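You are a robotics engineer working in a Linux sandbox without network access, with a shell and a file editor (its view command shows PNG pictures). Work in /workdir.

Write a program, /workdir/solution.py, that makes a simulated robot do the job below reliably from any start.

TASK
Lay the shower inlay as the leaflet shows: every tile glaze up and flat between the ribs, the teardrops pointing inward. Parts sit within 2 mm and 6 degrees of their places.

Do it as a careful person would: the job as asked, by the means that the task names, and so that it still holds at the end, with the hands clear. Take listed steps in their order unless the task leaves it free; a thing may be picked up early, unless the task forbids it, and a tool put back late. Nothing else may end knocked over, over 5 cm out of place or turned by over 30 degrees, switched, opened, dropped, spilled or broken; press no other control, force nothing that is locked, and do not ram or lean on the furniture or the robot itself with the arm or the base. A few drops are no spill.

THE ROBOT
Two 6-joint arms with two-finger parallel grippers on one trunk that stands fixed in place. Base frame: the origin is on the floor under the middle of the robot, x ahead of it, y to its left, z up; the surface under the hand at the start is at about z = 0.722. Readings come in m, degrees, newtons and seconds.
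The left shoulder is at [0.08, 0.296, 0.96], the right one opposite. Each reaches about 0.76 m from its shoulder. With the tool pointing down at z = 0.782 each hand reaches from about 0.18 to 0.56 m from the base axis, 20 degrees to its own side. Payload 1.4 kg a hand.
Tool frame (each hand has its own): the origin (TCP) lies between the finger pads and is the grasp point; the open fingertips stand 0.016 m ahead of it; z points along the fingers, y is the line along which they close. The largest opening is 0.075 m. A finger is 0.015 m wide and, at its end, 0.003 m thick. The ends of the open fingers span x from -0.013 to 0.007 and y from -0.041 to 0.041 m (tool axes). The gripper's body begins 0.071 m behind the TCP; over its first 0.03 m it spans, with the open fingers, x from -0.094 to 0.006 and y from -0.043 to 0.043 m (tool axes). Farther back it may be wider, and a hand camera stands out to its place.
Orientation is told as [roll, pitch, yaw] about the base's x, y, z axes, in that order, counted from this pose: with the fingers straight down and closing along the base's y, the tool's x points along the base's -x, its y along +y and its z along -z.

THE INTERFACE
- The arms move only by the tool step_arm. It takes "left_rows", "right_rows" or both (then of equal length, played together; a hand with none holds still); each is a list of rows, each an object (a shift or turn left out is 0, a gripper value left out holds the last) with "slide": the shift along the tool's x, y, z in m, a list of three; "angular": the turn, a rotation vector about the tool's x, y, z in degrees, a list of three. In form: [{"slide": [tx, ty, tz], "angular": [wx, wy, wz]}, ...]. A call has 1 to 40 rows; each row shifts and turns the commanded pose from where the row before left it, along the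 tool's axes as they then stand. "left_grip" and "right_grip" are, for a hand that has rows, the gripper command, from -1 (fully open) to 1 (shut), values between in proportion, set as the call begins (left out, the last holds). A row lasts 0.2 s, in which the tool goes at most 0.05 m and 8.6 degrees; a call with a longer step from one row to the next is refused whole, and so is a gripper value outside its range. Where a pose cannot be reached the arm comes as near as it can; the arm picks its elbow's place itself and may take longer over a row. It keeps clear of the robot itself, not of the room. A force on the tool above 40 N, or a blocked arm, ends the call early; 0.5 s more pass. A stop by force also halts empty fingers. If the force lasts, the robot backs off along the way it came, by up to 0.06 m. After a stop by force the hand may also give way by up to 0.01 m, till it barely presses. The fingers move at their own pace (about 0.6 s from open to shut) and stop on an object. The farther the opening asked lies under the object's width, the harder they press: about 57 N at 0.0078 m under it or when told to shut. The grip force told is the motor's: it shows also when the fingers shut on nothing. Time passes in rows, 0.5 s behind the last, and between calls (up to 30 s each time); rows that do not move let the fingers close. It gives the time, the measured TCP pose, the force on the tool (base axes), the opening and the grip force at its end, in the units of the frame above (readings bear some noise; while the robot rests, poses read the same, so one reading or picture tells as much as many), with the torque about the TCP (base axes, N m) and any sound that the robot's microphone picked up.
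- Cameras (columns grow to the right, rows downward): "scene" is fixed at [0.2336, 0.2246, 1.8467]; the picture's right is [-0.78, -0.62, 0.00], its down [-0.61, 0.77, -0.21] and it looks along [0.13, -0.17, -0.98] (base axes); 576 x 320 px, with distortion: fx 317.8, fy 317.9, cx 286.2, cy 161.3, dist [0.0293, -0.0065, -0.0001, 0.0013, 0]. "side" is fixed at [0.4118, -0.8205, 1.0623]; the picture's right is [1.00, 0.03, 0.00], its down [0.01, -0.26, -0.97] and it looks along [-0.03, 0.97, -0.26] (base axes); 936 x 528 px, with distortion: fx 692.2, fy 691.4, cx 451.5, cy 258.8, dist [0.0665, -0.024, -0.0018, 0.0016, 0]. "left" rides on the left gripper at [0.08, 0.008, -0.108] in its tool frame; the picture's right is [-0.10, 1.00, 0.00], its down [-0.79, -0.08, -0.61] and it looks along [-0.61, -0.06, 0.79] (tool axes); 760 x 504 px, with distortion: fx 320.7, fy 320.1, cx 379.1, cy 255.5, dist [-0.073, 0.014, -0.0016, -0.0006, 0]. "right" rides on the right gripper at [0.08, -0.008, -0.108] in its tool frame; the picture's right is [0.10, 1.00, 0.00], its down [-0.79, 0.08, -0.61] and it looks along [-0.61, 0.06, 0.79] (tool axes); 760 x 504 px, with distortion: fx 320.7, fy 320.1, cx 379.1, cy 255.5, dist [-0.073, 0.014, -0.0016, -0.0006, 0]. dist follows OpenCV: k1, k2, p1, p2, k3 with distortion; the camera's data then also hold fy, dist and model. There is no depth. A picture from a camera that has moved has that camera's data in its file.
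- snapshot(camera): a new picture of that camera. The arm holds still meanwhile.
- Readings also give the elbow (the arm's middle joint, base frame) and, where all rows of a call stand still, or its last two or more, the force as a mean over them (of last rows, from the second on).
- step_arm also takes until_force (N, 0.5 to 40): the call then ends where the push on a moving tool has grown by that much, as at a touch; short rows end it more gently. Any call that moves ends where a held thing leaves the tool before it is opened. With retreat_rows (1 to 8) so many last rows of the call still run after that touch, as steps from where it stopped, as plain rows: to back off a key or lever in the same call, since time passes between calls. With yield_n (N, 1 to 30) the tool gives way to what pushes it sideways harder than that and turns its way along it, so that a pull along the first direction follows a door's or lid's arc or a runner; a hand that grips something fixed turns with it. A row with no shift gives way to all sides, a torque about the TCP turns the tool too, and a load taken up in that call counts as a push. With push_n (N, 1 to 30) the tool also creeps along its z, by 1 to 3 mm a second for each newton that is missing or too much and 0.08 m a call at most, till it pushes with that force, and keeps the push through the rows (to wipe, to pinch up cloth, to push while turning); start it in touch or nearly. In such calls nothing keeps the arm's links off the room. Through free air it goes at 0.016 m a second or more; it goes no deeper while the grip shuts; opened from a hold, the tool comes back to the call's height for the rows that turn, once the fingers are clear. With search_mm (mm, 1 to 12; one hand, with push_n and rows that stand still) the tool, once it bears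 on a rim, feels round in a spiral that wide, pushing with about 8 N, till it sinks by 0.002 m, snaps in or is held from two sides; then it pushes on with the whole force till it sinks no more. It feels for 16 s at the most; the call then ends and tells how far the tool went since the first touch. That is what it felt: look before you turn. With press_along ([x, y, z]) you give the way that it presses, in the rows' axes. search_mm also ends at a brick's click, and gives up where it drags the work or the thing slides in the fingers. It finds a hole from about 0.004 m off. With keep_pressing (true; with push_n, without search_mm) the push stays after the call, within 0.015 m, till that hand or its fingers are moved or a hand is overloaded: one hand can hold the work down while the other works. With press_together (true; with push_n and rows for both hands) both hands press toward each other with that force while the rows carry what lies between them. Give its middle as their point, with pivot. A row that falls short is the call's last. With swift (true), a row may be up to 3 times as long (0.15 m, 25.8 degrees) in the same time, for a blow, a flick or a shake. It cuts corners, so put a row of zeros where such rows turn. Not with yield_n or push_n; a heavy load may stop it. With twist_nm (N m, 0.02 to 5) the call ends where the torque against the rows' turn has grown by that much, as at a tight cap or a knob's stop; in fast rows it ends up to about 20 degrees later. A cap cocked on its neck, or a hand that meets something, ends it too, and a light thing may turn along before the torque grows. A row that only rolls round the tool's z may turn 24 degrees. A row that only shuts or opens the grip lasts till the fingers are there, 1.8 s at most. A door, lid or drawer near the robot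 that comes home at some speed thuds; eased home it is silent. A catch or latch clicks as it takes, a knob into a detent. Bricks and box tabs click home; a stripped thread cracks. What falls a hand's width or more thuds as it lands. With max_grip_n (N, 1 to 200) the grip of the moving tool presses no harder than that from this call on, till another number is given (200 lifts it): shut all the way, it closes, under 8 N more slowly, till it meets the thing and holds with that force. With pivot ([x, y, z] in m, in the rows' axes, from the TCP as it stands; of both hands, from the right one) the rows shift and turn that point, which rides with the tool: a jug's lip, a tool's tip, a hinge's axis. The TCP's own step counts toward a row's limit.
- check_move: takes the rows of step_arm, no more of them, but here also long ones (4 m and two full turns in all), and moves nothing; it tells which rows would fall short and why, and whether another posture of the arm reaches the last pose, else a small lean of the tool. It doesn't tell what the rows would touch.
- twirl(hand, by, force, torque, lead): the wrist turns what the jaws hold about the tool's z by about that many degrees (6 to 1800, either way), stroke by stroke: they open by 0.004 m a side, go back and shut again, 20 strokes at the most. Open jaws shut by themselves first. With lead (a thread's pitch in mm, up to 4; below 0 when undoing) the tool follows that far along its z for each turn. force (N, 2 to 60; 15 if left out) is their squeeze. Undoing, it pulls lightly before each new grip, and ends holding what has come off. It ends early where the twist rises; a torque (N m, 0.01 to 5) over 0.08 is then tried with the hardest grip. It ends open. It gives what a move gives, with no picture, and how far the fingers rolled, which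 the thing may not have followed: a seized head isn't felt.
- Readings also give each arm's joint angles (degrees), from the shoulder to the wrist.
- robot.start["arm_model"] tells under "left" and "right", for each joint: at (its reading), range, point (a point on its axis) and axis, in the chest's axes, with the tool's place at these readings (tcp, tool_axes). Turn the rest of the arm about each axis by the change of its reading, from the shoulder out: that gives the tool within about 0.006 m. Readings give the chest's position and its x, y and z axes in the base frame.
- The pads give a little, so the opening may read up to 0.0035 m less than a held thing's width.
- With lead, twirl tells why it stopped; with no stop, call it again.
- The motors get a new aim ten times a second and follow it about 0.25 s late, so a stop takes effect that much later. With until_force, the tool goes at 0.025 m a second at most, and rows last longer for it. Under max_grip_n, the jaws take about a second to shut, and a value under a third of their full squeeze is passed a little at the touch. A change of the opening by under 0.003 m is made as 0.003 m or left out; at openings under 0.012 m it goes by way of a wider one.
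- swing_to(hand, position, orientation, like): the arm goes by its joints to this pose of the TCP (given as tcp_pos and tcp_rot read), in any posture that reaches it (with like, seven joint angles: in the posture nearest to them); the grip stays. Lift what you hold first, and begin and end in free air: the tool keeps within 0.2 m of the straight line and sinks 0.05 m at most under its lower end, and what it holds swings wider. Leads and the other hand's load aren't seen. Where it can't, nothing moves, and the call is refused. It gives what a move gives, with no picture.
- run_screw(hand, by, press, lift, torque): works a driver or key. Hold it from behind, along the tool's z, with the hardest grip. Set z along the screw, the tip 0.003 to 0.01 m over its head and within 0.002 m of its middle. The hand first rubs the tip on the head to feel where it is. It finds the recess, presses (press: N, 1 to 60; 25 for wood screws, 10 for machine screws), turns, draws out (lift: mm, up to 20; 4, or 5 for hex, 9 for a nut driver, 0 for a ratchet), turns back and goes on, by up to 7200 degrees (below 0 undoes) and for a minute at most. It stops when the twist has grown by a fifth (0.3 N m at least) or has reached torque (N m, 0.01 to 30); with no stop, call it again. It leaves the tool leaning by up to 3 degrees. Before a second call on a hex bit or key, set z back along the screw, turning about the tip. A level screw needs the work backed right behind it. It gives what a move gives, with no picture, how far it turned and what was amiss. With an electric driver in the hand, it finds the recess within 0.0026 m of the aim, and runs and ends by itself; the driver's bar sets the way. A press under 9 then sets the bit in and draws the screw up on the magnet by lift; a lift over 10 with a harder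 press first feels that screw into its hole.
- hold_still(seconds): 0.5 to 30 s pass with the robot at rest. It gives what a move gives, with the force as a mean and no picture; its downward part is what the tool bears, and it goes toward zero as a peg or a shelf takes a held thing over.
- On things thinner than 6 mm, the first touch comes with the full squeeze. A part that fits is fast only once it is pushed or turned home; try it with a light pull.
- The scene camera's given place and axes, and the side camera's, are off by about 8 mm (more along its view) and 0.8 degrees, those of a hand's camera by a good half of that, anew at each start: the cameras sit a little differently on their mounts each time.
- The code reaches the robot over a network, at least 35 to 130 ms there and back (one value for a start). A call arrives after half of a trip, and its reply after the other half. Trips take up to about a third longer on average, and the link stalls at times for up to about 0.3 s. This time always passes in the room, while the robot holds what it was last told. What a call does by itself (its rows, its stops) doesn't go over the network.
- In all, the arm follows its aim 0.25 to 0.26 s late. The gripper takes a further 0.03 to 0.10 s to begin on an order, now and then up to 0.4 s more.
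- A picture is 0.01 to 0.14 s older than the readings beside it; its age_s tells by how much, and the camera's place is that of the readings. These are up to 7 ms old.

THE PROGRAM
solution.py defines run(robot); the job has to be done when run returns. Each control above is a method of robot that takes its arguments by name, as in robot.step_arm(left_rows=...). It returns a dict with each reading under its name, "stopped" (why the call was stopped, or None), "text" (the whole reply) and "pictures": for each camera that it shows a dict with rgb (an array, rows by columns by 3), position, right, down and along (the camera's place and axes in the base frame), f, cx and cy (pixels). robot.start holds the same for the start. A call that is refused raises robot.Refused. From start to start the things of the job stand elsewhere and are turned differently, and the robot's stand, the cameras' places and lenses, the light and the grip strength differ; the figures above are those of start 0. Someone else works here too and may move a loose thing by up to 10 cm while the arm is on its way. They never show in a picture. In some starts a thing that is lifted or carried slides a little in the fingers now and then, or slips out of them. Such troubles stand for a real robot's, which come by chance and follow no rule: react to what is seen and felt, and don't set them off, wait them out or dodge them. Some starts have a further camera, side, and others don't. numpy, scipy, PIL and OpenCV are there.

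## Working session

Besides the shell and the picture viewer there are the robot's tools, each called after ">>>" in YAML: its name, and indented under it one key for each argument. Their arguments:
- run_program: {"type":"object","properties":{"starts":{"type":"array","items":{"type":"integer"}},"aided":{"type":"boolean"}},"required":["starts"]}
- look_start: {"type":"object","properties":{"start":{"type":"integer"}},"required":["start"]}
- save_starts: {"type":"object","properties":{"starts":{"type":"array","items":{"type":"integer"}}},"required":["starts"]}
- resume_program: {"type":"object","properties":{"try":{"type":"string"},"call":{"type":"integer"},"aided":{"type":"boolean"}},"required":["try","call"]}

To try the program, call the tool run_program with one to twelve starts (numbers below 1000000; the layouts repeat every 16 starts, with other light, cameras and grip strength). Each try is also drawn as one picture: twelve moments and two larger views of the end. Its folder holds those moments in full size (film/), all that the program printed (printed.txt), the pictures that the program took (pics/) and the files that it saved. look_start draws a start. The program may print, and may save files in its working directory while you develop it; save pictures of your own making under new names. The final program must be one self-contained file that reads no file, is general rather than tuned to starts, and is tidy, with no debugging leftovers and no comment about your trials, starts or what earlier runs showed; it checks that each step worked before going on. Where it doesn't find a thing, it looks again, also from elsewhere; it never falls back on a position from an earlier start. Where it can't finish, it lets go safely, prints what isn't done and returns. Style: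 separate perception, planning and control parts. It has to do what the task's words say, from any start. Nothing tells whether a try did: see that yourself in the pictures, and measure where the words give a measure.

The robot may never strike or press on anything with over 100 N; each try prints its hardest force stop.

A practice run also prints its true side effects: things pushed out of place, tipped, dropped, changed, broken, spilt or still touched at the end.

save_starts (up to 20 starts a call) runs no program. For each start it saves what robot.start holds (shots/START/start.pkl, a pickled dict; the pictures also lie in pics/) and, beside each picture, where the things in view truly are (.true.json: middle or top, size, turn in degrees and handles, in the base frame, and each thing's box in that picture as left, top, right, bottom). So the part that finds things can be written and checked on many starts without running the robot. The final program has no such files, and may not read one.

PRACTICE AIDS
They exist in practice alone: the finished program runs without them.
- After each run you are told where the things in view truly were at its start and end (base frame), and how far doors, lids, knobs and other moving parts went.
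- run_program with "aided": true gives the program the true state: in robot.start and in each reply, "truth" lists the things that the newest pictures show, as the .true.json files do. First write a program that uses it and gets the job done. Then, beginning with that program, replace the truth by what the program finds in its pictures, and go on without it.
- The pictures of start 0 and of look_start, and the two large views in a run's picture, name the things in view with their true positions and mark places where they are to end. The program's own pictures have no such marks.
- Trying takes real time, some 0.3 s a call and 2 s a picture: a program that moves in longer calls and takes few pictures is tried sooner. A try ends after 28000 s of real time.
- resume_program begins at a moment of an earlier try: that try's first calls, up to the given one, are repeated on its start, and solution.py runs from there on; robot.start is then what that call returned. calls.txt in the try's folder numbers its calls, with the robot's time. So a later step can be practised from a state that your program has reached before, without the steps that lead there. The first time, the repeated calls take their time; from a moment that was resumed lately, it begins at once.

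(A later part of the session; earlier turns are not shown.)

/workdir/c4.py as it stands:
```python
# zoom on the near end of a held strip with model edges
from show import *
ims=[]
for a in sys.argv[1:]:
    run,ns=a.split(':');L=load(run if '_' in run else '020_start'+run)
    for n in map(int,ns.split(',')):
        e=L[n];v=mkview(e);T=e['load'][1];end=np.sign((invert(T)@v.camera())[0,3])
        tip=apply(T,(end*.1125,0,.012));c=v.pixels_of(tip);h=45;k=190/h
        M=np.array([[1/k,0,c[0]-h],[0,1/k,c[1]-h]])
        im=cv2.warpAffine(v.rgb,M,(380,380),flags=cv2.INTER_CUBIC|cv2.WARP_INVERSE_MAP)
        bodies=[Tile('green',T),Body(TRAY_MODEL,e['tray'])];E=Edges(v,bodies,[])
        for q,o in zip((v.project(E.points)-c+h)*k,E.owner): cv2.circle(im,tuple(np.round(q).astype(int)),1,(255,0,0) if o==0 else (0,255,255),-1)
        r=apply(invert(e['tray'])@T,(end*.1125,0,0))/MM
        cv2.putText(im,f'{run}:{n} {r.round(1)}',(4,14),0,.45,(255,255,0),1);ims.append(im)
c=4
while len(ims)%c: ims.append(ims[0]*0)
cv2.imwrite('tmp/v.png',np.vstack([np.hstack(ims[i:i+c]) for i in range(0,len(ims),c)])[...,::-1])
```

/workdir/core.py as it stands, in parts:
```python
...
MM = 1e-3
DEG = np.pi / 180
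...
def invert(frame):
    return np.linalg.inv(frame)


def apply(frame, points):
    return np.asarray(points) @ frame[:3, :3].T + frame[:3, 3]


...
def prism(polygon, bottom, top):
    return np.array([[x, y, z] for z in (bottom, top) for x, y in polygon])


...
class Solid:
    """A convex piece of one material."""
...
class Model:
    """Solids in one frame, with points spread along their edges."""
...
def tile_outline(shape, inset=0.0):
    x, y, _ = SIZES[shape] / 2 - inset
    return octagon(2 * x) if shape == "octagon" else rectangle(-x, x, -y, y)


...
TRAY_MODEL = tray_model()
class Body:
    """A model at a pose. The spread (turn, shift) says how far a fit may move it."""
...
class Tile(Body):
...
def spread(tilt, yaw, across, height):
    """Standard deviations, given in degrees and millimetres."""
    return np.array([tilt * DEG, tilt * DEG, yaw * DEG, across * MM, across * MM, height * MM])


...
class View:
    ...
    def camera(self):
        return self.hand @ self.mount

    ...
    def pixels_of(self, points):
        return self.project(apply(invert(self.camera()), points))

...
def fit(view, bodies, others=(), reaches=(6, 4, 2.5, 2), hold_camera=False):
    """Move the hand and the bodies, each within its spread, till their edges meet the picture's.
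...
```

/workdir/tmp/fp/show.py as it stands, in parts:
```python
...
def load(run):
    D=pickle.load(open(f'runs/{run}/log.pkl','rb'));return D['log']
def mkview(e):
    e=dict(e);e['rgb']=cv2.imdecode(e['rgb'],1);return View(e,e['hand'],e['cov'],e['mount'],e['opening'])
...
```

View /workdir/tmp/v.png

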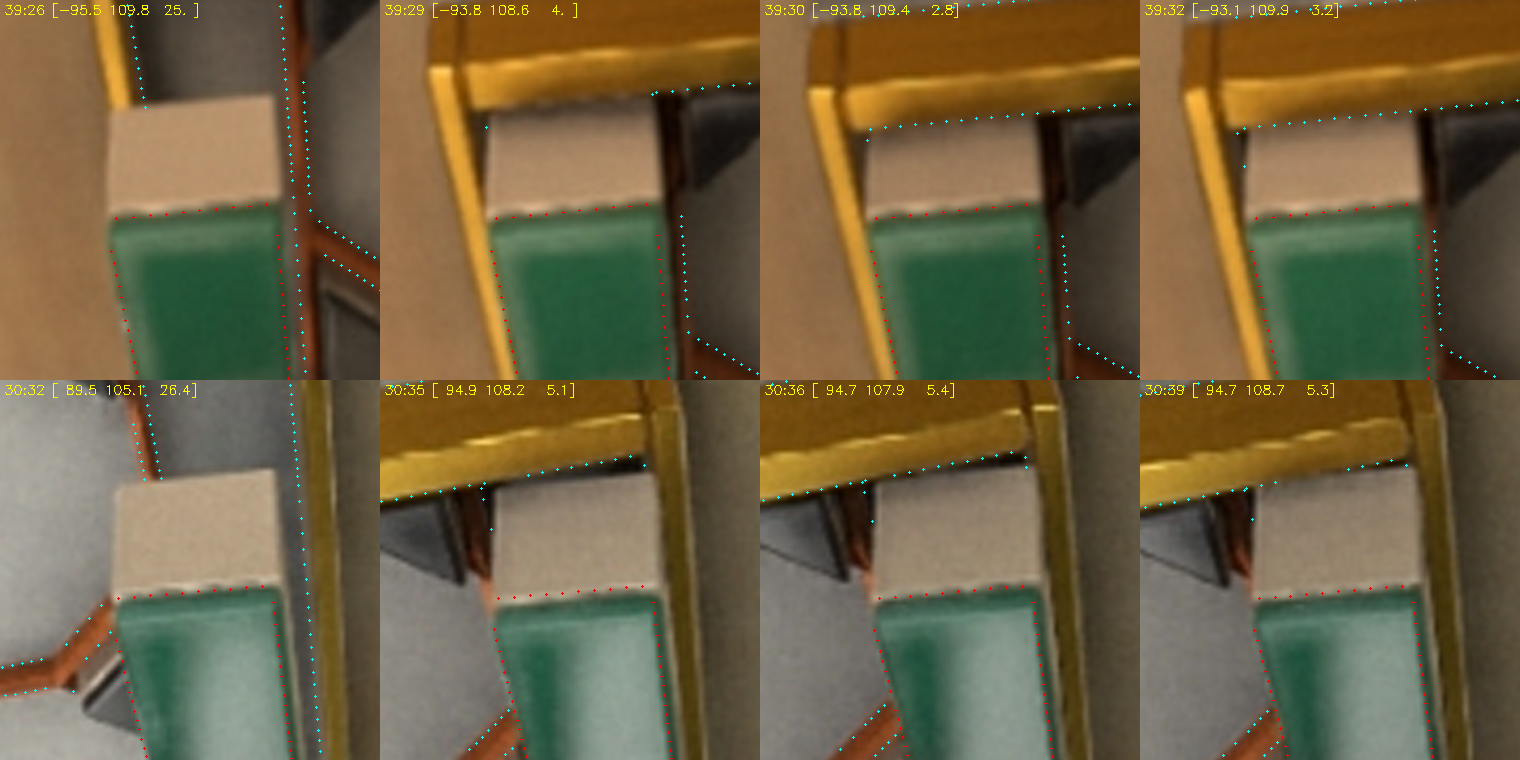

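```bash
cd /workdir && python - <<'E'
s=open('c4.py').read()
s=s.replace("        r=apply(invert","""        for zz in (0,.0143):
            for yy in (-.0071,.0071):
                q=(v.pixels_of(apply(T,(end*.1125,yy,zz)))-c+h)*k;cv2.drawMarker(im,tuple(np.round(q).astype(int)),(255,0,255),cv2.MARKER_CROSS,9,1)
        r=apply(invert""")
open('c4.py','w').write(s)
E
grep -n -A3 "took" runs/020_start41/log.txt | head -12 | cut -c1-170; grep -n -A2 "took" runs/020_start37/log.txt | head -8 | cut -c1-170;  python c4.py 39:26,27,29,89 30:32,33,35,17 41:16,17,19,26
```

```text
42:  took 13.4 42.5 grip [52.61  0.   -5.12] [0.   5.32 0.  ]
43-  #16 r sure11 s5 d[-0.19 -0.12 -0.22  0.87 -1.91  0.29] z49.3 e82 load 0.97/105 g[52.15  0.07 -5.09][ 0.02  5.31 -0.01] w13.4
44-    adjust [-0.    0.   -0.   -0.66  1.01 -9.51] lag [ 0.85 -0.86  0.56] F [ 0.3  0.1 -0.8]
45-  #17 r sure11 s1 d[ 0.   -0.1   0.02  0.5   0.38  0.38] z40.6 e83 load 1.00/106 g[52.15  0.07 -5.09][ 0.02  5.31 -0.01] w13.4
--
65:  took 13.4 42.5 grip [51.12  0.   -5.45] [180.    -5.05  -0.  ]
66-  #26 l sure11 s1 d[ 0.23  0.   -0.06  0.42  0.98  0.05] z49.6 e53 load 0.95/112 g[51.31 -0.08 -5.29][179.89  -4.85  -0.01] w13.4
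67-    adjust [  0.    -0.     0.18  -0.54  -0.31 -10.31] lag [0.55 0.13 0.59] F [-0.1  0.5 -1. ]
68-  #27 l sure11 s1 d[ 0.15  0.07  0.03  0.5   0.4  -0.07] z39.9 e53 load 0.93/109 g[51.31 -0.08 -5.29][179.89  -4.85  -0.01] w13.4
--
91:  took 53.3 25.4 grip [ 5.63  0.   -4.33] [90.    0.   -9.92]
92-  #38 l sure11 s2 d[ 0.   -0.06  0.09  1.21  0.87 -0.06] z40.9 e58 load 0.92/77 g[ 7.01 -0.15 -4.08][90.03  0.01 -9.94] w53.3
41:  took 14.5 38.2 grip [ 59.86   0.   -22.64] [ -0.02 -10.23   0.1 ]
42-  #13 l sure11 s3 d[ 0.25 -0.23 -0.14 -0.18 -0.63 -0.22] z50.7 e92 load 0.86/81 g[ 58.52   0.03 -22.57][ -0.08 -10.32   0.08] w13.6
43-    adjust [ -0.     0.    -0.2    0.01  -5.24 -10.09] lag [-1.39  3.52 -0.61] F [-0.9  1.3 -1.2]
--
88:  took 13.6 41.7 grip [ 72.03   0.   -29.7 ] [  0.02 -15.02  -0.09]
89-  #34 r sure11 s5 d[-0.11  0.12  0.28 -1.79  1.25 -0.81] z46.8 e29 load 0.86/73 g[ 76.11   0.19 -29.  ][ -0.06 -15.97  -0.2 ] w13.6
90-    adjust [  1.53  -0.04  -0.07   2.12  -0.61 -11.65] lag [ 0.34 -5.33 -1.03] F [-2.  -0.7 -2.2]
--Traceback (most recent call last):
  File "/workdir/c4.py", line 7, in <module>
    e=L[n];v=mkview(e);T=e['load'][1];end=np.sign((invert(T)@v.camera())[0,3])
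                         ~~~~~~~~~^^^
TypeError: 'NoneType' object is not subscriptable
```

View /workdir/tmp/v.png

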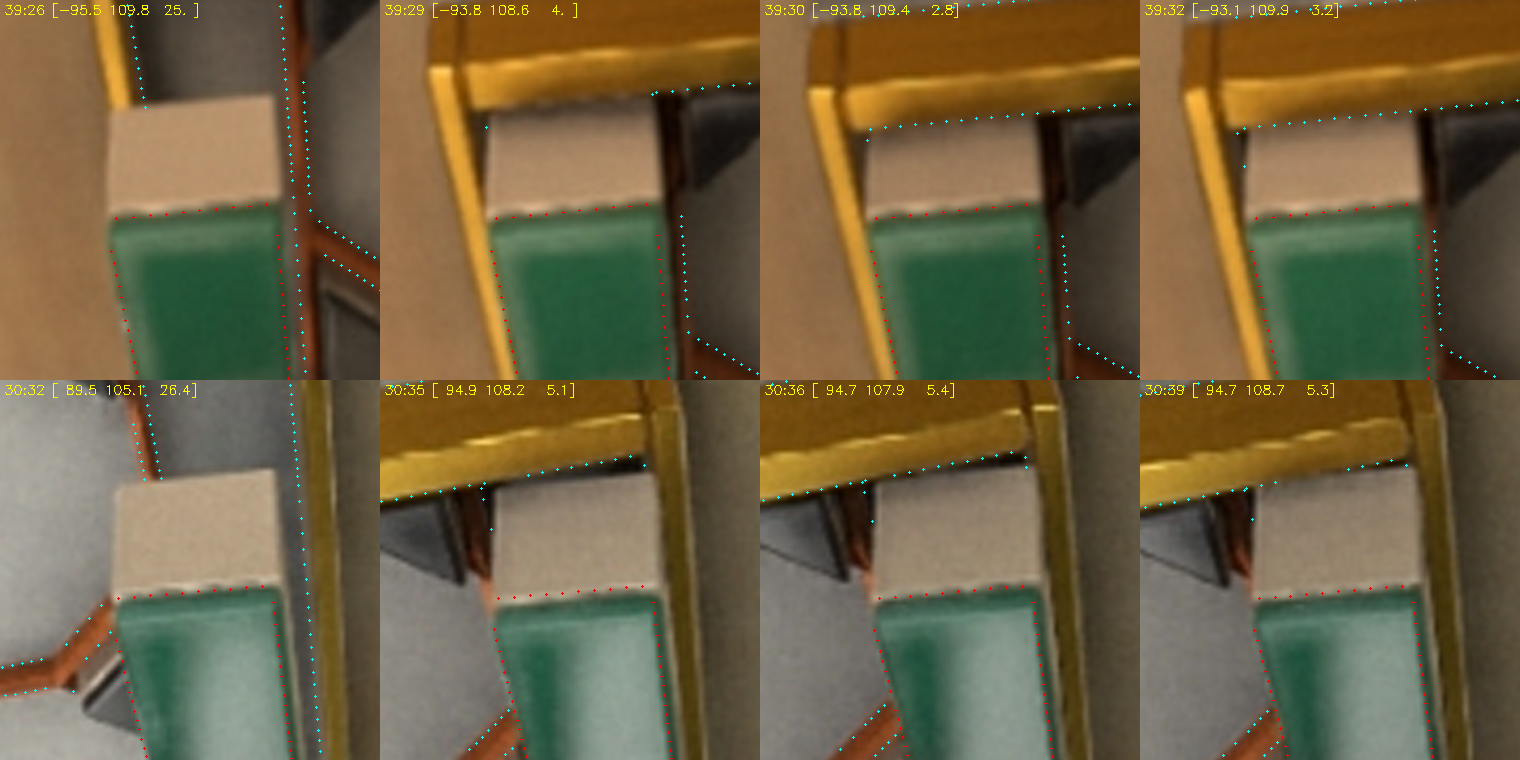

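```bash
cd /workdir && python c4.py 39:26,27,29,89 30:32,33,35,20 41:16,17,19,26
```

```text
(no output)
```

View /workdir/tmp/v.png

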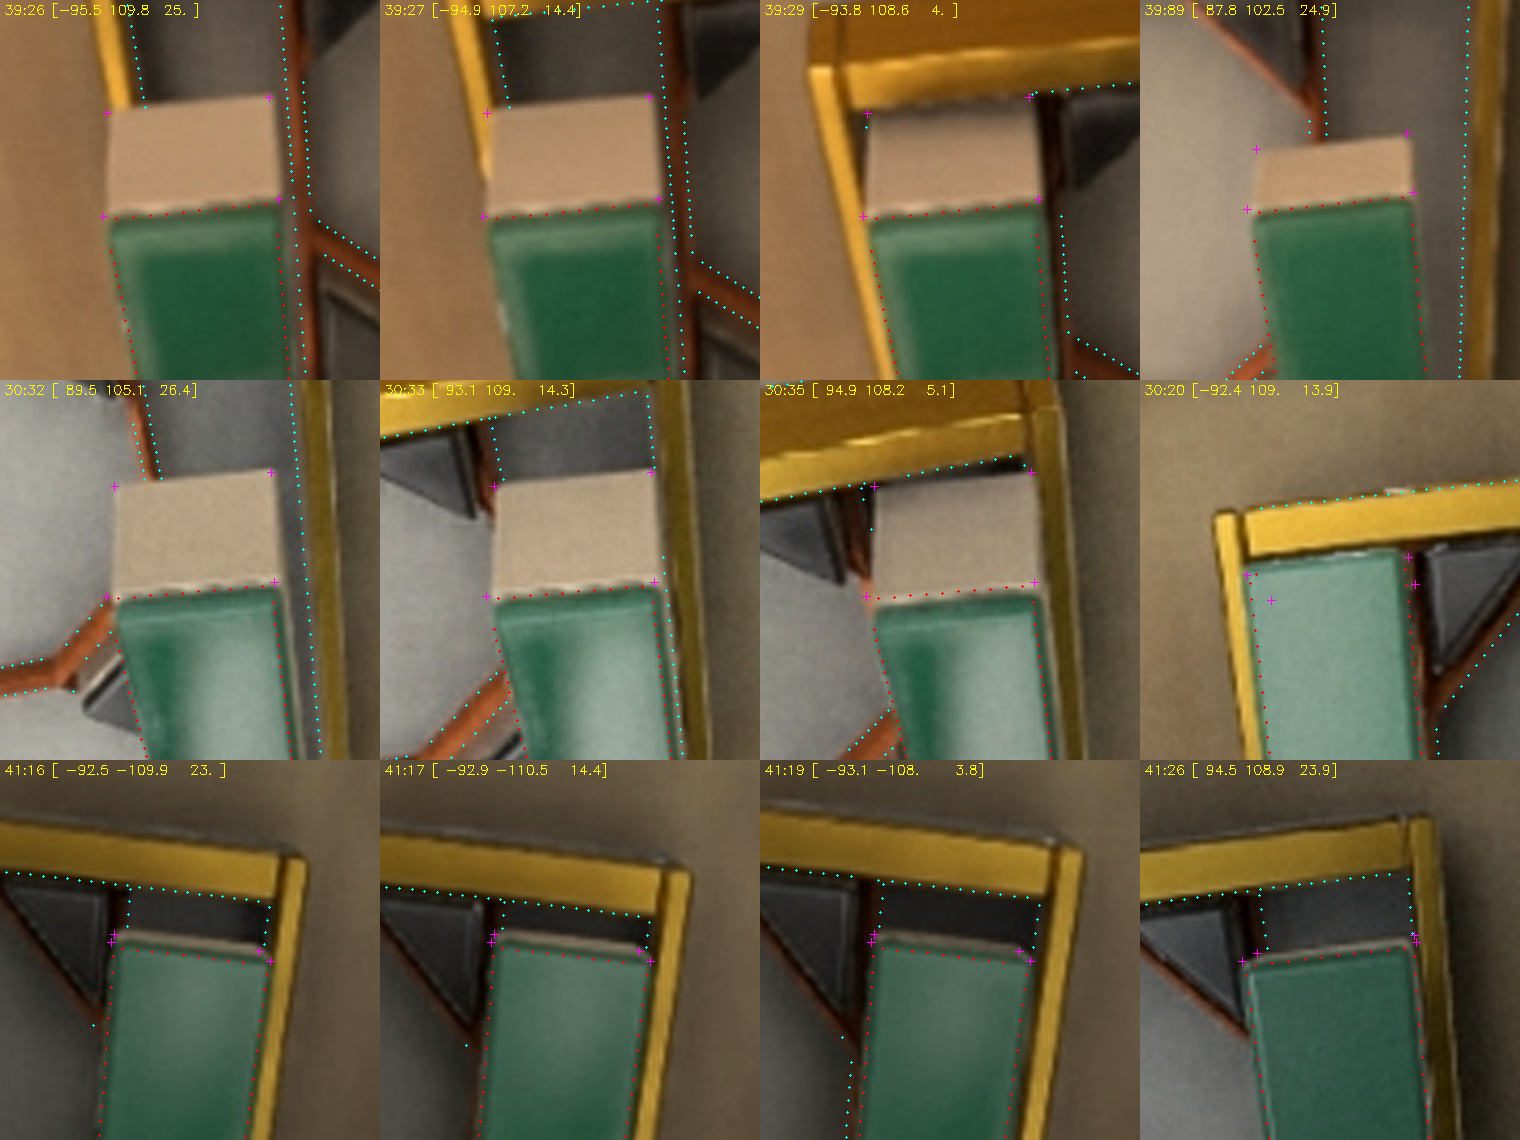

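```bash
cd /workdir && cat > c5.py <<'E'
from show import *
import re
for run in sys.argv[1].split(','):
    run='020_start'+run if len(run)<4 else run;L=load(run);txt=open(f'runs/{run}/log.txt').read()
    lag={int(m[2]):np.array(m[1].split(),float) for m in re.finditer(r'lag \[([^\]]*)\] F [^\n]*\n  #(\d+)',txt)}
    line='';prev=None;cnt=0
    for n,e in enumerate(L[:int(sys.argv[2])]):
        if not(e['load'] and e['load'][0]=='green'):
            if line: print(line);line=''
            continue
        T=e['load'][1];g=invert(e['hand'])@T;end=np.sign(invert(g)[0,3]);R=invert(e['tray'])@T
        r=apply(R,(end*.1125,0,0))/MM;far=apply(R,(-end*.1125,0,0))/MM
        if abs(abs(r[0])-94)>8 or r[2]>10: continue
        if not line:
            f=invert(g)[:3,3]/MM;line=f'{run[9:]}:{n} {e["side"][0]} lean{np.degrees(np.arcsin(g[2,0]*end)):.0f} f({abs(f[0]):.0f},{f[2]:.1f}) roll{np.degrees(R[2,1]):.0f}:';cnt=0
        cnt+=1
        if cnt<=7: line+=f' ({abs(r[0])-94.1:+.1f} {abs(r[1]):.1f} {r[2]:.1f}|{far[2]:.0f} L{-lag.get(n,np.zeros(3))[1]*np.sign(r[1]):.0f})'
    if line: print(line)
E
python c5.py 30,31,32,33,34,35,36,37,38,39,40,41 64
```

```text
30:22 l lean-16 f(52,11.4) roll-0: (-0.9 108.9 4.2|18 L-1) (+0.4 113.4 1.8|16 L2) (-0.9 113.7 1.7|7 L3) (-1.0 113.7 2.2|0 L3)
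30:34 l lean19 f(81,11.5) roll-8: (+0.7 108.6 6.0|19 L-3) (+0.8 108.2 5.1|19 L-2) (+0.6 107.9 5.4|24 L3) (+0.7 108.7 5.3|25 L7) (+0.7 108.7 5.3|24 L10) (+0.6 108.7 5.3|22 L14) (+0.7 108.7 5.2|23 L17)
31:21 r lean5 f(64,13.0) roll-0: (-0.5 108.1 5.1|20 L-2) (-0.5 108.3 2.6|18 L-2) (-0.8 111.2 -0.2|18 L2) (-0.6 111.6 4.1|20 L2) (-0.7 111.9 2.2|4 L2)
31:44 l lean21 f(79,7.2) roll12: (+0.0 108.4 5.1|21 L-4) (-0.2 109.4 3.2|24 L2) (+0.1 109.6 4.3|23 L5) (+0.3 109.7 4.0|21 L7) (+0.3 109.6 4.0|22 L10) (+0.3 109.6 4.0|22 L13) (+0.4 109.8 4.7|20 L14)
32:18 l lean-15 f(53,10.1) roll0: (-0.0 108.7 4.0|22 L0) (-0.3 112.7 1.1|22 L3) (-0.2 112.9 0.6|16 L4) (-0.2 113.5 2.1|2 L3)
32:29 l lean10 f(80,6.5) roll0: (-0.0 108.8 3.2|20 L-2) (-0.0 110.7 1.6|24 L4) (+0.1 110.9 2.4|20 L5) (+0.2 111.0 2.4|18 L7) (+0.3 111.0 2.0|18 L9) (+0.3 110.8 1.3|19 L11) (+0.3 110.8 0.9|18 L13)
33:16 l lean1 f(50,13.1) roll-0: (-1.2 107.9 4.7|18 L0) (-0.8 108.3 2.3|16 L-0) (-1.0 111.9 -0.9|17 L3) (-0.7 112.2 2.5|18 L4) (-0.6 112.7 2.1|4 L3)
33:43 r lean20 f(76,9.1) roll-12: (+0.4 108.4 5.3|18 L-2) (-0.1 112.7 3.1|18 L0) (+1.4 112.8 5.5|21 L-0) (+0.5 112.6 3.4|20 L0) (+0.9 113.1 8.3|10 L1) (+0.9 113.0 8.0|10 L0) (-0.2 108.8 4.6|20 L-3)
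34:17 l lean-5 f(50,9.3) roll0: (+0.1 109.3 4.5|16 L-1) (+0.2 112.8 1.1|15 L4) (+0.5 113.4 1.1|5 L3)
34:28 r lean0 f(49,10.9) roll-0: (-0.2 107.8 5.5|19 L-0) (+0.1 108.3 3.1|16 L-1) (-0.2 111.9 -0.5|16 L3) (+0.2 112.1 2.0|19 L3) (-0.6 113.1 3.9|4 L3) (+0.0 113.0 1.8|2 L3)
35:19 l lean-5 f(50,10.0) roll0: (-0.7 108.7 3.1|17 L-0) (-0.0 113.2 1.3|18 L2) (-0.1 113.8 1.3|2 L2)
35:28 r lean6 f(64,10.5) roll-0: (-0.2 108.8 4.5|19 L-1) (+0.2 111.1 2.9|22 L4) (+0.2 111.2 2.5|19 L6) (+0.2 111.1 1.5|19 L8) (+0.3 111.1 1.5|19 L9) (+0.3 111.0 1.0|18 L11) (+0.3 111.1 1.1|18 L12)
36:16 l lean-10 f(50,10.1) roll-0: (-1.5 108.4 4.2|18 L0) (+0.3 113.2 2.6|16 L2) (-0.2 113.5 1.1|5 L2)
36:31 r lean-0 f(51,9.4) roll-0: (-1.0 108.5 4.0|17 L1) (+0.5 112.5 0.6|16 L3) (-0.2 112.9 -0.2|4 L4)
37:15 l lean11 f(62,10.7) roll0: (-0.4 107.1 7.3|18 L-3) (-0.2 106.9 7.5|20 L-3) (-0.1 106.6 7.5|22 L-2) (-1.0 108.8 3.5|18 L-3) (-0.8 111.3 1.2|21 L2) (-0.9 111.5 1.8|18 L3) (-0.9 111.5 1.7|18 L4)
37:36 r lean16 f(81,6.5) roll0: (+0.5 109.0 4.0|18 L-5) (-0.3 111.2 1.2|20 L0) (-0.3 111.1 1.1|18 L2) (+0.5 111.3 2.0|19 L3) (+0.6 111.3 1.9|19 L4) (+0.6 111.2 1.7|19 L5) (+0.8 111.3 2.0|19 L6)
38:14 l lean20 f(92,8.1) roll8: (+0.2 107.2 5.1|20 L-2) (+0.2 112.2 4.7|21 L0) (+0.1 112.2 4.6|21 L0) (+0.8 112.1 4.4|21 L1) (-0.4 112.4 0.7|5 L1)
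38:37 r lean6 f(21,8.1) roll-0: (+1.7 120.6 7.3|29 L-2) (-0.7 107.5 -0.8|29 L-3) (-0.3 107.9 3.5|21 L-2) (-0.7 114.7 0.9|19 L-1) (-0.5 106.2 1.8|27 L-1) (-0.7 108.9 5.0|23 L-3) (-0.7 107.6 3.4|19 L-3)
39:29 l lean15 f(80,6.8) roll-0: (-0.3 108.6 4.0|19 L-3) (-0.3 109.4 2.8|25 L4) (-0.8 109.5 2.6|21 L6) (-1.0 109.9 3.2|18 L8) (-1.3 110.1 3.6|20 L10) (-0.7 110.4 4.0|21 L10) (-0.6 110.4 4.2|20 L10)
40:22 r lean0 f(50,9.2) roll0: (-0.8 109.1 3.1|16 L0) (-0.4 112.1 -0.6|15 L4) (+0.3 112.5 3.8|19 L3) (-0.5 112.9 1.9|4 L3)
40:46 l lean5 f(65,10.6) roll-8: (-1.0 109.5 4.4|18 L0) (-1.5 111.2 2.0|21 L5) (-1.1 114.7 9.4|14 L7) (-0.1 114.1 3.9|15 L7) (+0.1 114.4 4.0|7 L7) (+0.2 114.3 3.9|5 L7) (+0.2 114.4 3.9|4 L7)
41:19 r lean-5 f(51,9.9) roll-0: (-1.0 108.0 3.8|18 L-1) (+0.0 111.9 1.5|19 L2) (-0.6 112.3 1.2|4 L2)
41:28 l lean-5 f(51,9.6) roll0: (-0.3 109.3 3.3|17 L-0) (+0.1 112.6 0.7|17 L2) (+0.1 112.6 0.7|17 L2) (+0.1 113.4 5.7|9 L3) (+0.1 113.4 1.5|-1 L1)
```

```bash
cd /workdir && cat > c6.py <<'E'
# free-depth fit of the held strip (glaze + biscuit edges)
from show import *
import core
def full_model():
    return Model([Solid(prism(tile_outline('strip'),0,.0143),'bare',True),Solid(prism(tile_outline('strip',.35*MM),.0143,.016),'green')])
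M=full_model()
for a in sys.argv[1:]:
    run,ns=a.split(':');L=load('020_start'+run);s=f'{run}:'
    for n in map(int,ns.split(',')):
        e=L[n];v=mkview(e);T=e['load'][1];end=np.sign((invert(T)@v.camera())[0,3])
        t=Tile('green',T,spread(2,1,4,4));t.model=M
        fit(v,[t],[Body(TRAY_MODEL,e['tray'])],reaches=(3,2,2,2),hold_camera=True)
        d=(apply(invert(T)@t.pose,(end*.1125,0,0))-(end*.1125,0,0))/MM
        far=apply(invert(T)@t.pose,(-end*.1125,0,0))[2]/MM
        # free camera fit on the tray
        v.covariance=np.diag(np.r_[[2*DEG]*3,[8*MM]*3]**2);c0=v.camera();tr=Body(TRAY_MODEL,e['tray']);fit(v,[tr],[Tile('green',T)],reaches=(3,2,2,2))
        tip=apply(T,(end*.1125,0,0));dc=(apply(v.camera()@invert(c0),tip)-tip)/MM
        s+=f' [{n} out{d[0]*end:+.1f} up{d[2]:+.1f} far{far:+.1f} sc{t.score:.2f} | cam y{dc[1]:+.1f} z{dc[2]:+.1f}]'
    print(s)
E
python c6.py 30:32,33,35 31:42,43,44 39:26,27,29 37:34,35,36 32:27,28,29 35:26,27,28 33:41,42,43 38:12,13,14 41:16,17,19 36:29,30,31
```

```text
30: [32 out-0.1 up-0.4 far-0.7 sc0.96 | cam y+0.0 z+0.1] [33 out-0.1 up-0.4 far-0.7 sc0.95 | cam y-0.0 z-0.0] [35 out-0.6 up-0.3 far-3.8 sc0.98 | cam y+0.0 z+0.1]
31: [42 out+1.6 up+1.8 far+4.9 sc0.91 | cam y-0.1 z-0.1] [43 out+1.8 up+2.0 far+5.8 sc1.00 | cam y-0.1 z-0.1] [44 out+1.7 up+1.9 far+5.3 sc0.90 | cam y-0.0 z-0.0]
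39: [26 out+1.7 up+2.2 far+4.2 sc0.97 | cam y-0.0 z-0.1] [27 out+1.4 up+1.7 far+3.7 sc0.91 | cam y-0.1 z-0.1] [29 out+3.4 up+4.2 far+3.7 sc0.96 | cam y-0.0 z+0.0]
37: [34 out+0.4 up+0.6 far+3.1 sc0.90 | cam y+0.0 z-0.0] [35 out+2.0 up+2.7 far+8.3 sc0.93 | cam y+0.1 z-0.1] [36 out+2.3 up+2.7 far+3.0 sc0.82 | cam y+0.1 z-0.1]
32: [27 out+1.2 up+1.8 far+3.0 sc0.93 | cam y-0.0 z-0.0] [28 out+0.9 up+1.2 far+2.4 sc0.92 | cam y-0.0 z-0.0] [29 out+3.6 up+5.2 far+2.8 sc0.89 | cam y-0.0 z-0.0]
35: [26 out+1.2 up+3.5 far+6.9 sc0.93 | cam y+0.0 z-0.1] [27 out+0.9 up+2.5 far+5.1 sc0.87 | cam y+0.0 z-0.1] [28 out+0.8 up+2.2 far+5.4 sc0.98 | cam y+0.0 z-0.0]
33: [41 out+0.5 up+0.7 far+4.6 sc0.96 | cam y+0.0 z-0.0] [42 out-0.0 up+0.2 far+4.0 sc0.88 | cam y+0.0 z-0.0] [43 out+1.5 up+2.1 far+7.4 sc0.74 | cam y+0.1 z-0.1]
38: [12 out-1.3 up-0.9 far+1.8 sc0.98 | cam y-0.1 z-0.1] [13 out-1.3 up-0.9 far+1.3 sc0.97 | cam y+0.0 z+0.0] [14 out-2.0 up-1.3 far+1.0 sc0.84 | cam y-0.3 z-0.2]
41: [16 out+0.7 up+2.7 far-5.1 sc0.98 | cam y+0.0 z-0.1] [17 out+0.8 up+3.9 far-3.7 sc1.00 | cam y+0.0 z+0.0] [19 out+0.9 up+6.8 far-0.2 sc1.00 | cam y+0.0 z-0.1]
36: [29 out-0.3 up-1.1 far+2.3 sc0.81 | cam y+0.0 z-0.1] [30 out+0.1 up+4.5 far+6.7 sc0.98 | cam y+0.0 z-0.0] [31 out+0.2 up+6.6 far+1.3 sc0.93 | cam y+0.0 z-0.0]
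```

```bash
cd /workdir && wc -l src/*.py && cat src/00_head.py src/10_geometry.py src/20_models.py
```

```text
    63 src/00_head.py
   112 src/10_geometry.py
   164 src/20_models.py
   330 src/30_vision.py
   220 src/40_detect.py
   187 src/42_strays.py
   294 src/45_world.py
   168 src/50_kinematics.py
   100 src/60_paths.py
   413 src/65_plans.py
   107 src/70_hand.py
   152 src/80_skills.py
   181 src/90_job.py
  2491 total
"""Lay the shower inlay: two strips, twelve octagons and six dots into a ribbed tray.

Perception fits solid models of the fingers, the tray and the tiles to the edges in the
hand cameras' pictures. Planning picks the arm, the grasp and the way. Control steers the
fingertips by what the camera sees, and the job checks every step in a new picture.

Lengths are in metres and angles in radians. A hand's frame has its origin between the
fingertips, x away from its camera, y along the closing line and z up along the fingers.
"""
import itertools
from collections import Counter
from contextlib import suppress

import cv2
import numpy as np
from scipy.optimize import linear_sum_assignment
from scipy.spatial import ConvexHull
from scipy.spatial.transform import Rotation

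MM = 1e-3
DEG = np.pi / 180

TABLE = 0.722
BOARD = 12.4 * MM
FLOOR = TABLE + BOARD
PITCH = 57 * MM
RIDGE = 4.15 * MM
RIM = 9.45 * MM
INNER = np.array([101.8, 113.2]) * MM
OUTER = np.array([105.8, 117.6]) * MM
CHANNEL = 94.1 * MM

SIZES = {
    "octagon": np.array([54.0, 54.0, 10.0]) * MM,
    "dot": np.array([20.8, 20.8, 10.0]) * MM,
    "strip": np.array([225.0, 14.2, 16.0]) * MM,
}
SHAPES = {"green": "strip", "red": "octagon", "white": "octagon", "blue": "octagon",
          "black": "dot", "yellow": "dot"}
# How far down a tile's side its glaze stands out from the body.
GLAZE_BAND = {"green": 1.7 * MM, "red": 1.55 * MM, "white": 0.2 * MM, "blue": 1.7 * MM,
              "black": 1.9 * MM, "yellow": 0.6 * MM}
SYMMETRY = {"octagon": 8, "dot": 4, "strip": 2}
COLOURS = {
    "wood": (165, 140, 100), "board": (150, 145, 135), "rib": (165, 80, 40),
    "brass": (140, 110, 30), "biscuit": (125, 105, 88), "border": (45, 45, 45),
    "bare": (190, 168, 148), "band": (60, 105, 80),
    "green": (60, 110, 80), "red": (170, 62, 48), "white": (205, 200, 185),
    "blue": (42, 72, 125), "black": (45, 43, 40), "yellow": (205, 160, 45),
}
MATERIALS = list(COLOURS)

# The outline of one finger as the hand's camera sees it, with the pad at y = 0.
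FINGER = np.array([[49.45, 1.76, 45.7], [13.14, -0.34, 5.1], [0.28, 0.19, 0.0],
                   [-1.21, 2.65, 0.7], [-1.37, 7.55, 28.85], [-1.52, 22.82, 65.6],
                   [-3.37, 24.27, 74.1]]) * MM
WIDEST = 75 * MM


class Trouble(Exception):
    """A step did not work; the job looks again and tries anew."""


# ======================================================================================
# Geometry
# ======================================================================================

def pose(rotation=np.eye(3), position=(0, 0, 0)):
    rotation, position = np.asarray(rotation), np.asarray(position)
    frame = np.zeros(np.broadcast_shapes(rotation.shape[:-2], position.shape[:-1]) + (4, 4))
    frame[..., :3, :3], frame[..., :3, 3], frame[..., 3, 3] = rotation, position, 1
    return frame


def shift(x=0.0, y=0.0, z=0.0):
    return pose(position=(x, y, z))


def invert(frame):
    return np.linalg.inv(frame)


def apply(frame, points):
    return np.asarray(points) @ frame[:3, :3].T + frame[:3, 3]


def attitude(yaw, lean=0.0, roll=0.0):
    """Lean swings the fingertips away from the camera, roll swings them sideways."""
    angles = np.stack(np.broadcast_arrays(yaw, roll, np.negative(lean)), -1)
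    turns = Rotation.from_euler("ZXY", angles.reshape(-1, 3)).as_matrix()
    return turns.reshape(angles.shape + (3,))


def angles_of(frame):
    yaw, roll, pitch = Rotation.from_matrix(frame[:3, :3]).as_euler("ZXY")
    return np.array([yaw, -pitch, roll])


def flat(x, y, z, yaw):
    return pose(attitude(yaw), (x, y, z))


def tilt_of(frame):
    return np.arccos(np.clip(frame[2, 2], -1, 1))


def wrap(angle, period=2 * np.pi):
    return (angle + period / 2) % period - period / 2


def displace(frame, twist):
    """Turn a frame about its own origin and shift it, both in the outer axes."""
    turn = Rotation.from_rotvec(twist[:3]).as_matrix()
    return pose(turn @ frame[:3, :3], frame[:3, 3] + twist[3:6])


def twist_between(start, end):
    turn = Rotation.from_matrix(end[:3, :3] @ start[:3, :3].T).as_rotvec()
    return np.r_[turn, end[:3, 3] - start[:3, 3]]


def norm(vectors):
    return np.linalg.norm(vectors, axis=-1)


def unit(vectors):
    return vectors / np.maximum(norm(vectors), 1e-12)[..., None]


def rectangle(x0, x1, y0, y1):
    return np.array([[x0, y0], [x1, y0], [x1, y1], [x0, y1]])


def octagon(flats):
    angle = (np.arange(8) + 0.5) * 45 * DEG
    return np.c_[np.cos(angle), np.sin(angle)] * flats / 2 / np.cos(22.5 * DEG)


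def prism(polygon, bottom, top):
    return np.array([[x, y, z] for z in (bottom, top) for x, y in polygon])


def carry_outline(frame, outline):
    return outline @ frame[:2, :2].T + frame[:2, 3]


def outward_normals(outline):
    normals = unit(np.roll(outline, -1, axis=0) - outline) @ [[0, -1], [1, 0]]
    return normals * np.sign(normals[0] @ (outline[0] - outline.mean(0)))


def depth_inside(outline, points):
    """How far points lie inside an outline; outside it the figure is below zero."""
    normals = outward_normals(outline)
    return ((outline * normals).sum(1) - points @ normals.T).min(-1)


def gap_between(one, other):
    """How far apart two outlines are, roughly; below zero they overlap."""
    gaps = []
    for first, second in ((one, other), (other, one)):
        normals = outward_normals(first)
        gaps.append(((second @ normals.T).min(0) - (first * normals).sum(1)).max())
    return max(gaps)


def raised(where, height):
    return shift(z=height) @ where


def about(point, change):
    """The change of pose, made about this point instead of the origin."""
    return shift(*point) @ change @ shift(*np.negative(point))


# ======================================================================================
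# Perception: models of the things
# ======================================================================================

class Solid:
    """A convex piece of one material."""

    def __init__(self, corners, material, tracked=True):
        self.corners = np.asarray(corners, float)
        self.material = MATERIALS.index(material)
        hull = ConvexHull(self.corners)
        alike = np.abs(hull.equations[:, None] - hull.equations).max(-1) < 1e-6
        first, face = np.unique(alike.argmax(1), return_inverse=True)
        self.planes = hull.equations[first]
        self.edges = [(*self.corners[np.delete(triangle, k)],
                       self.planes[face[i], :3], self.planes[face[j], :3])
                      for i, triangle in enumerate(hull.simplices)
                      for k, j in enumerate(hull.neighbors[i]) if tracked and face[i] < face[j]]


class Model:
    """Solids in one frame, with points spread along their edges."""

    SPACING = 1.25 * MM

    def __init__(self, solids):
        self.solids = solids
        rows = []
        for index, solid in enumerate(solids):
            for start, end, left, right in solid.edges:
                length = norm(end - start)
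                count = int(length / self.SPACING)
                for k in range(count if length > 3 * MM else 0):
                    part = (k + 0.5) / count
                    rows.append([*(start + part * (end - start)), *(end - start) / length,
                                 *left, *right, min(part, 1 - part) * length,
                                 k - count // 2, index, len(rows) - k])
        rows = np.array(rows)
        self.points, self.tangents, self.left, self.right = np.split(rows[:, :12], 4, axis=1)
        self.to_corner = rows[:, 12]
        self.rank, self.solid, self.edge = rows[:, 13:].astype(int).T


def tile_outline(shape, inset=0.0):
    x, y, _ = SIZES[shape] / 2 - inset
    return octagon(2 * x) if shape == "octagon" else rectangle(-x, x, -y, y)


def side_points(shape, count, inset=0.0):
    """So many points along each side of a tile's outline, side by side."""
    corners = tile_outline(shape, inset)
    part = (np.arange(count)[:, None] + 0.5) / count
    return corners[:, None] + part * (np.roll(corners, 1, axis=0) - corners)[:, None]


def face_grid(shape, step, margin=0.0):
    """Points over a tile's face and a margin round it, and how far inside the outline each lies."""
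    x, y, _ = SIZES[shape] / 2 + margin
    points = np.mgrid[-x:x:step, -y:y:step].reshape(2, -1).T
    inside = depth_inside(tile_outline(shape), points)
    return points[inside > -margin], inside[inside > -margin]


def tile_model(kind):
    """The origin is the middle of the underside; a teardrop points along x."""
    shape = SHAPES[kind]
    top = SIZES[shape][2]
    seam = top - GLAZE_BAND[kind]
    return Model([Solid(prism(tile_outline(shape), 0, seam), "biscuit", False),
                  Solid(prism(tile_outline(shape, 0.35 * MM), seam, top), kind)])


def fallen_strip_model():
    """A strip that lies on its side, with its glaze toward y."""
    length, height, width = SIZES["strip"]
    seam = width / 2 - GLAZE_BAND["green"]
    return Model([Solid(prism(rectangle(-length / 2, length / 2, *span), 0, height), material)
                  for span, material in (((-width / 2, seam), "bare"), ((seam, width / 2), "band"))])


def rib(start, end):
    along = unit(np.subtract(end, start))
    side = np.array([-along[1], along[0]]) * 0.885 * MM
    section = [(-1, 0), (1, 0), (-1, 2.6 * MM), (1, 2.6 * MM), (0, RIDGE)]
    return Solid([[*(point + k * side), z] for point in (start, end) for k, z in section], "rib")


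def tray_border():
    """The outlines of the rim's four bars and of the fixed triangles along it."""
    (u, v), (wide, long), leg = INNER, OUTER, 12.8 * MM
    bars, triangles = [], []
    for s in (-1, 1):
        bars += [rectangle(s * u, s * wide, -long, long), rectangle(-u, u, s * v, s * long)]
        a, b = s * (np.array([1.5, 2]) * PITCH - 1.5 * MM)
        triangles += [[(a, y - leg), (a, y + leg), (a - s * leg, y)] for y in (-PITCH, 0, PITCH)]
        triangles += [[(x - leg, b), (x + leg, b), (x, b - s * leg)] for x in (-PITCH / 2, PITCH / 2)]
        triangles += [[(a, t * b), (a, t * (b - s * leg)), (a - s * leg, t * b)] for t in (-1, 1)]
    return bars, list(np.array(triangles))


def tray_model():
    """The origin is the middle of the pockets' floor; y runs along the long side."""
    solids, seen = [], set()
    cell = octagon(PITCH)
    for i, j, k in itertools.product((-1, 0, 1), (-1.5, -0.5, 0.5, 1.5), range(8)):
        start, end = cell[[k - 1, k]] + np.array([i, j]) * PITCH
        u, v = np.round((start + end) / 2 / PITCH, 2)
        if (u, v) not in seen and abs(u) < 1.5 and abs(v) < 2:
            seen.add((u, v))
            solids.append(rib(start, end))
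    solids += [rib(np.array([u, -2]) * PITCH, np.array([u, 2]) * PITCH) for u in (-1.5, 1.5)]
    for bar in BARS:
        crest = np.clip(bar, -INNER - [2 * MM, 1], INNER + [2 * MM, 1])
        solids.append(Solid(prism(crest, 0.6 * MM, RIM), "brass"))
        if (crest != bar).any():
            solids.append(Solid(prism(crest + np.sign(bar) * [2 * MM, 0], 0, RIM), "brass", False))
    solids += [Solid(prism(triangle, 0, RIM), "border", False) for triangle in TRIANGLES]
    return Model(solids + [Solid(prism(TRAY_OUTLINE, -BOARD, 0), "board", False)])


BARS, TRIANGLES = tray_border()
TRAY_OUTLINE = rectangle(-1, 1, -1, 1) * OUTER
TILE_MODELS = {kind: tile_model(kind) for kind in SHAPES}
FALLEN_STRIP = fallen_strip_model()
TRAY_MODEL = tray_model()


class Body:
    """A model at a pose. The spread (turn, shift) says how far a fit may move it."""

    def __init__(self, model, where, spread=None):
        self.model, self.pose, self.spread = model, where, spread
        self.in_hand = False
        self.score, self.seen = 0.0, 0


class Tile(Body):
    def __init__(self, kind, where, spread=None, fallen=False):
        super().__init__(FALLEN_STRIP if fallen else TILE_MODELS[kind], where, spread)
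        self.kind, self.shape, self.fallen = kind, SHAPES[kind], fallen
        self.length, self.width, self.height = SIZES[self.shape][[0, 2, 1] if fallen else [0, 1, 2]]
        self.range = np.inf

    def twin(self, where=None, spread=None):
        return Tile(self.kind, self.pose if where is None else where, spread, self.fallen)

    def on_table(self):
        return self.pose[2, 3] < TABLE + 0.8 * MM

    def top(self):
        return apply(self.pose, prism(tile_outline(self.shape), 0, self.height))[:, 2].max()

    def middle(self):
        return apply(self.pose, (0, 0, self.height / 2))

    def footprint(self):
        return carry_outline(self.pose, tile_outline(self.shape))


def spread(tilt, yaw, across, height):
    """Standard deviations, given in degrees and millimetres."""
    return np.array([tilt * DEG, tilt * DEG, yaw * DEG, across * MM, across * MM, height * MM])
```

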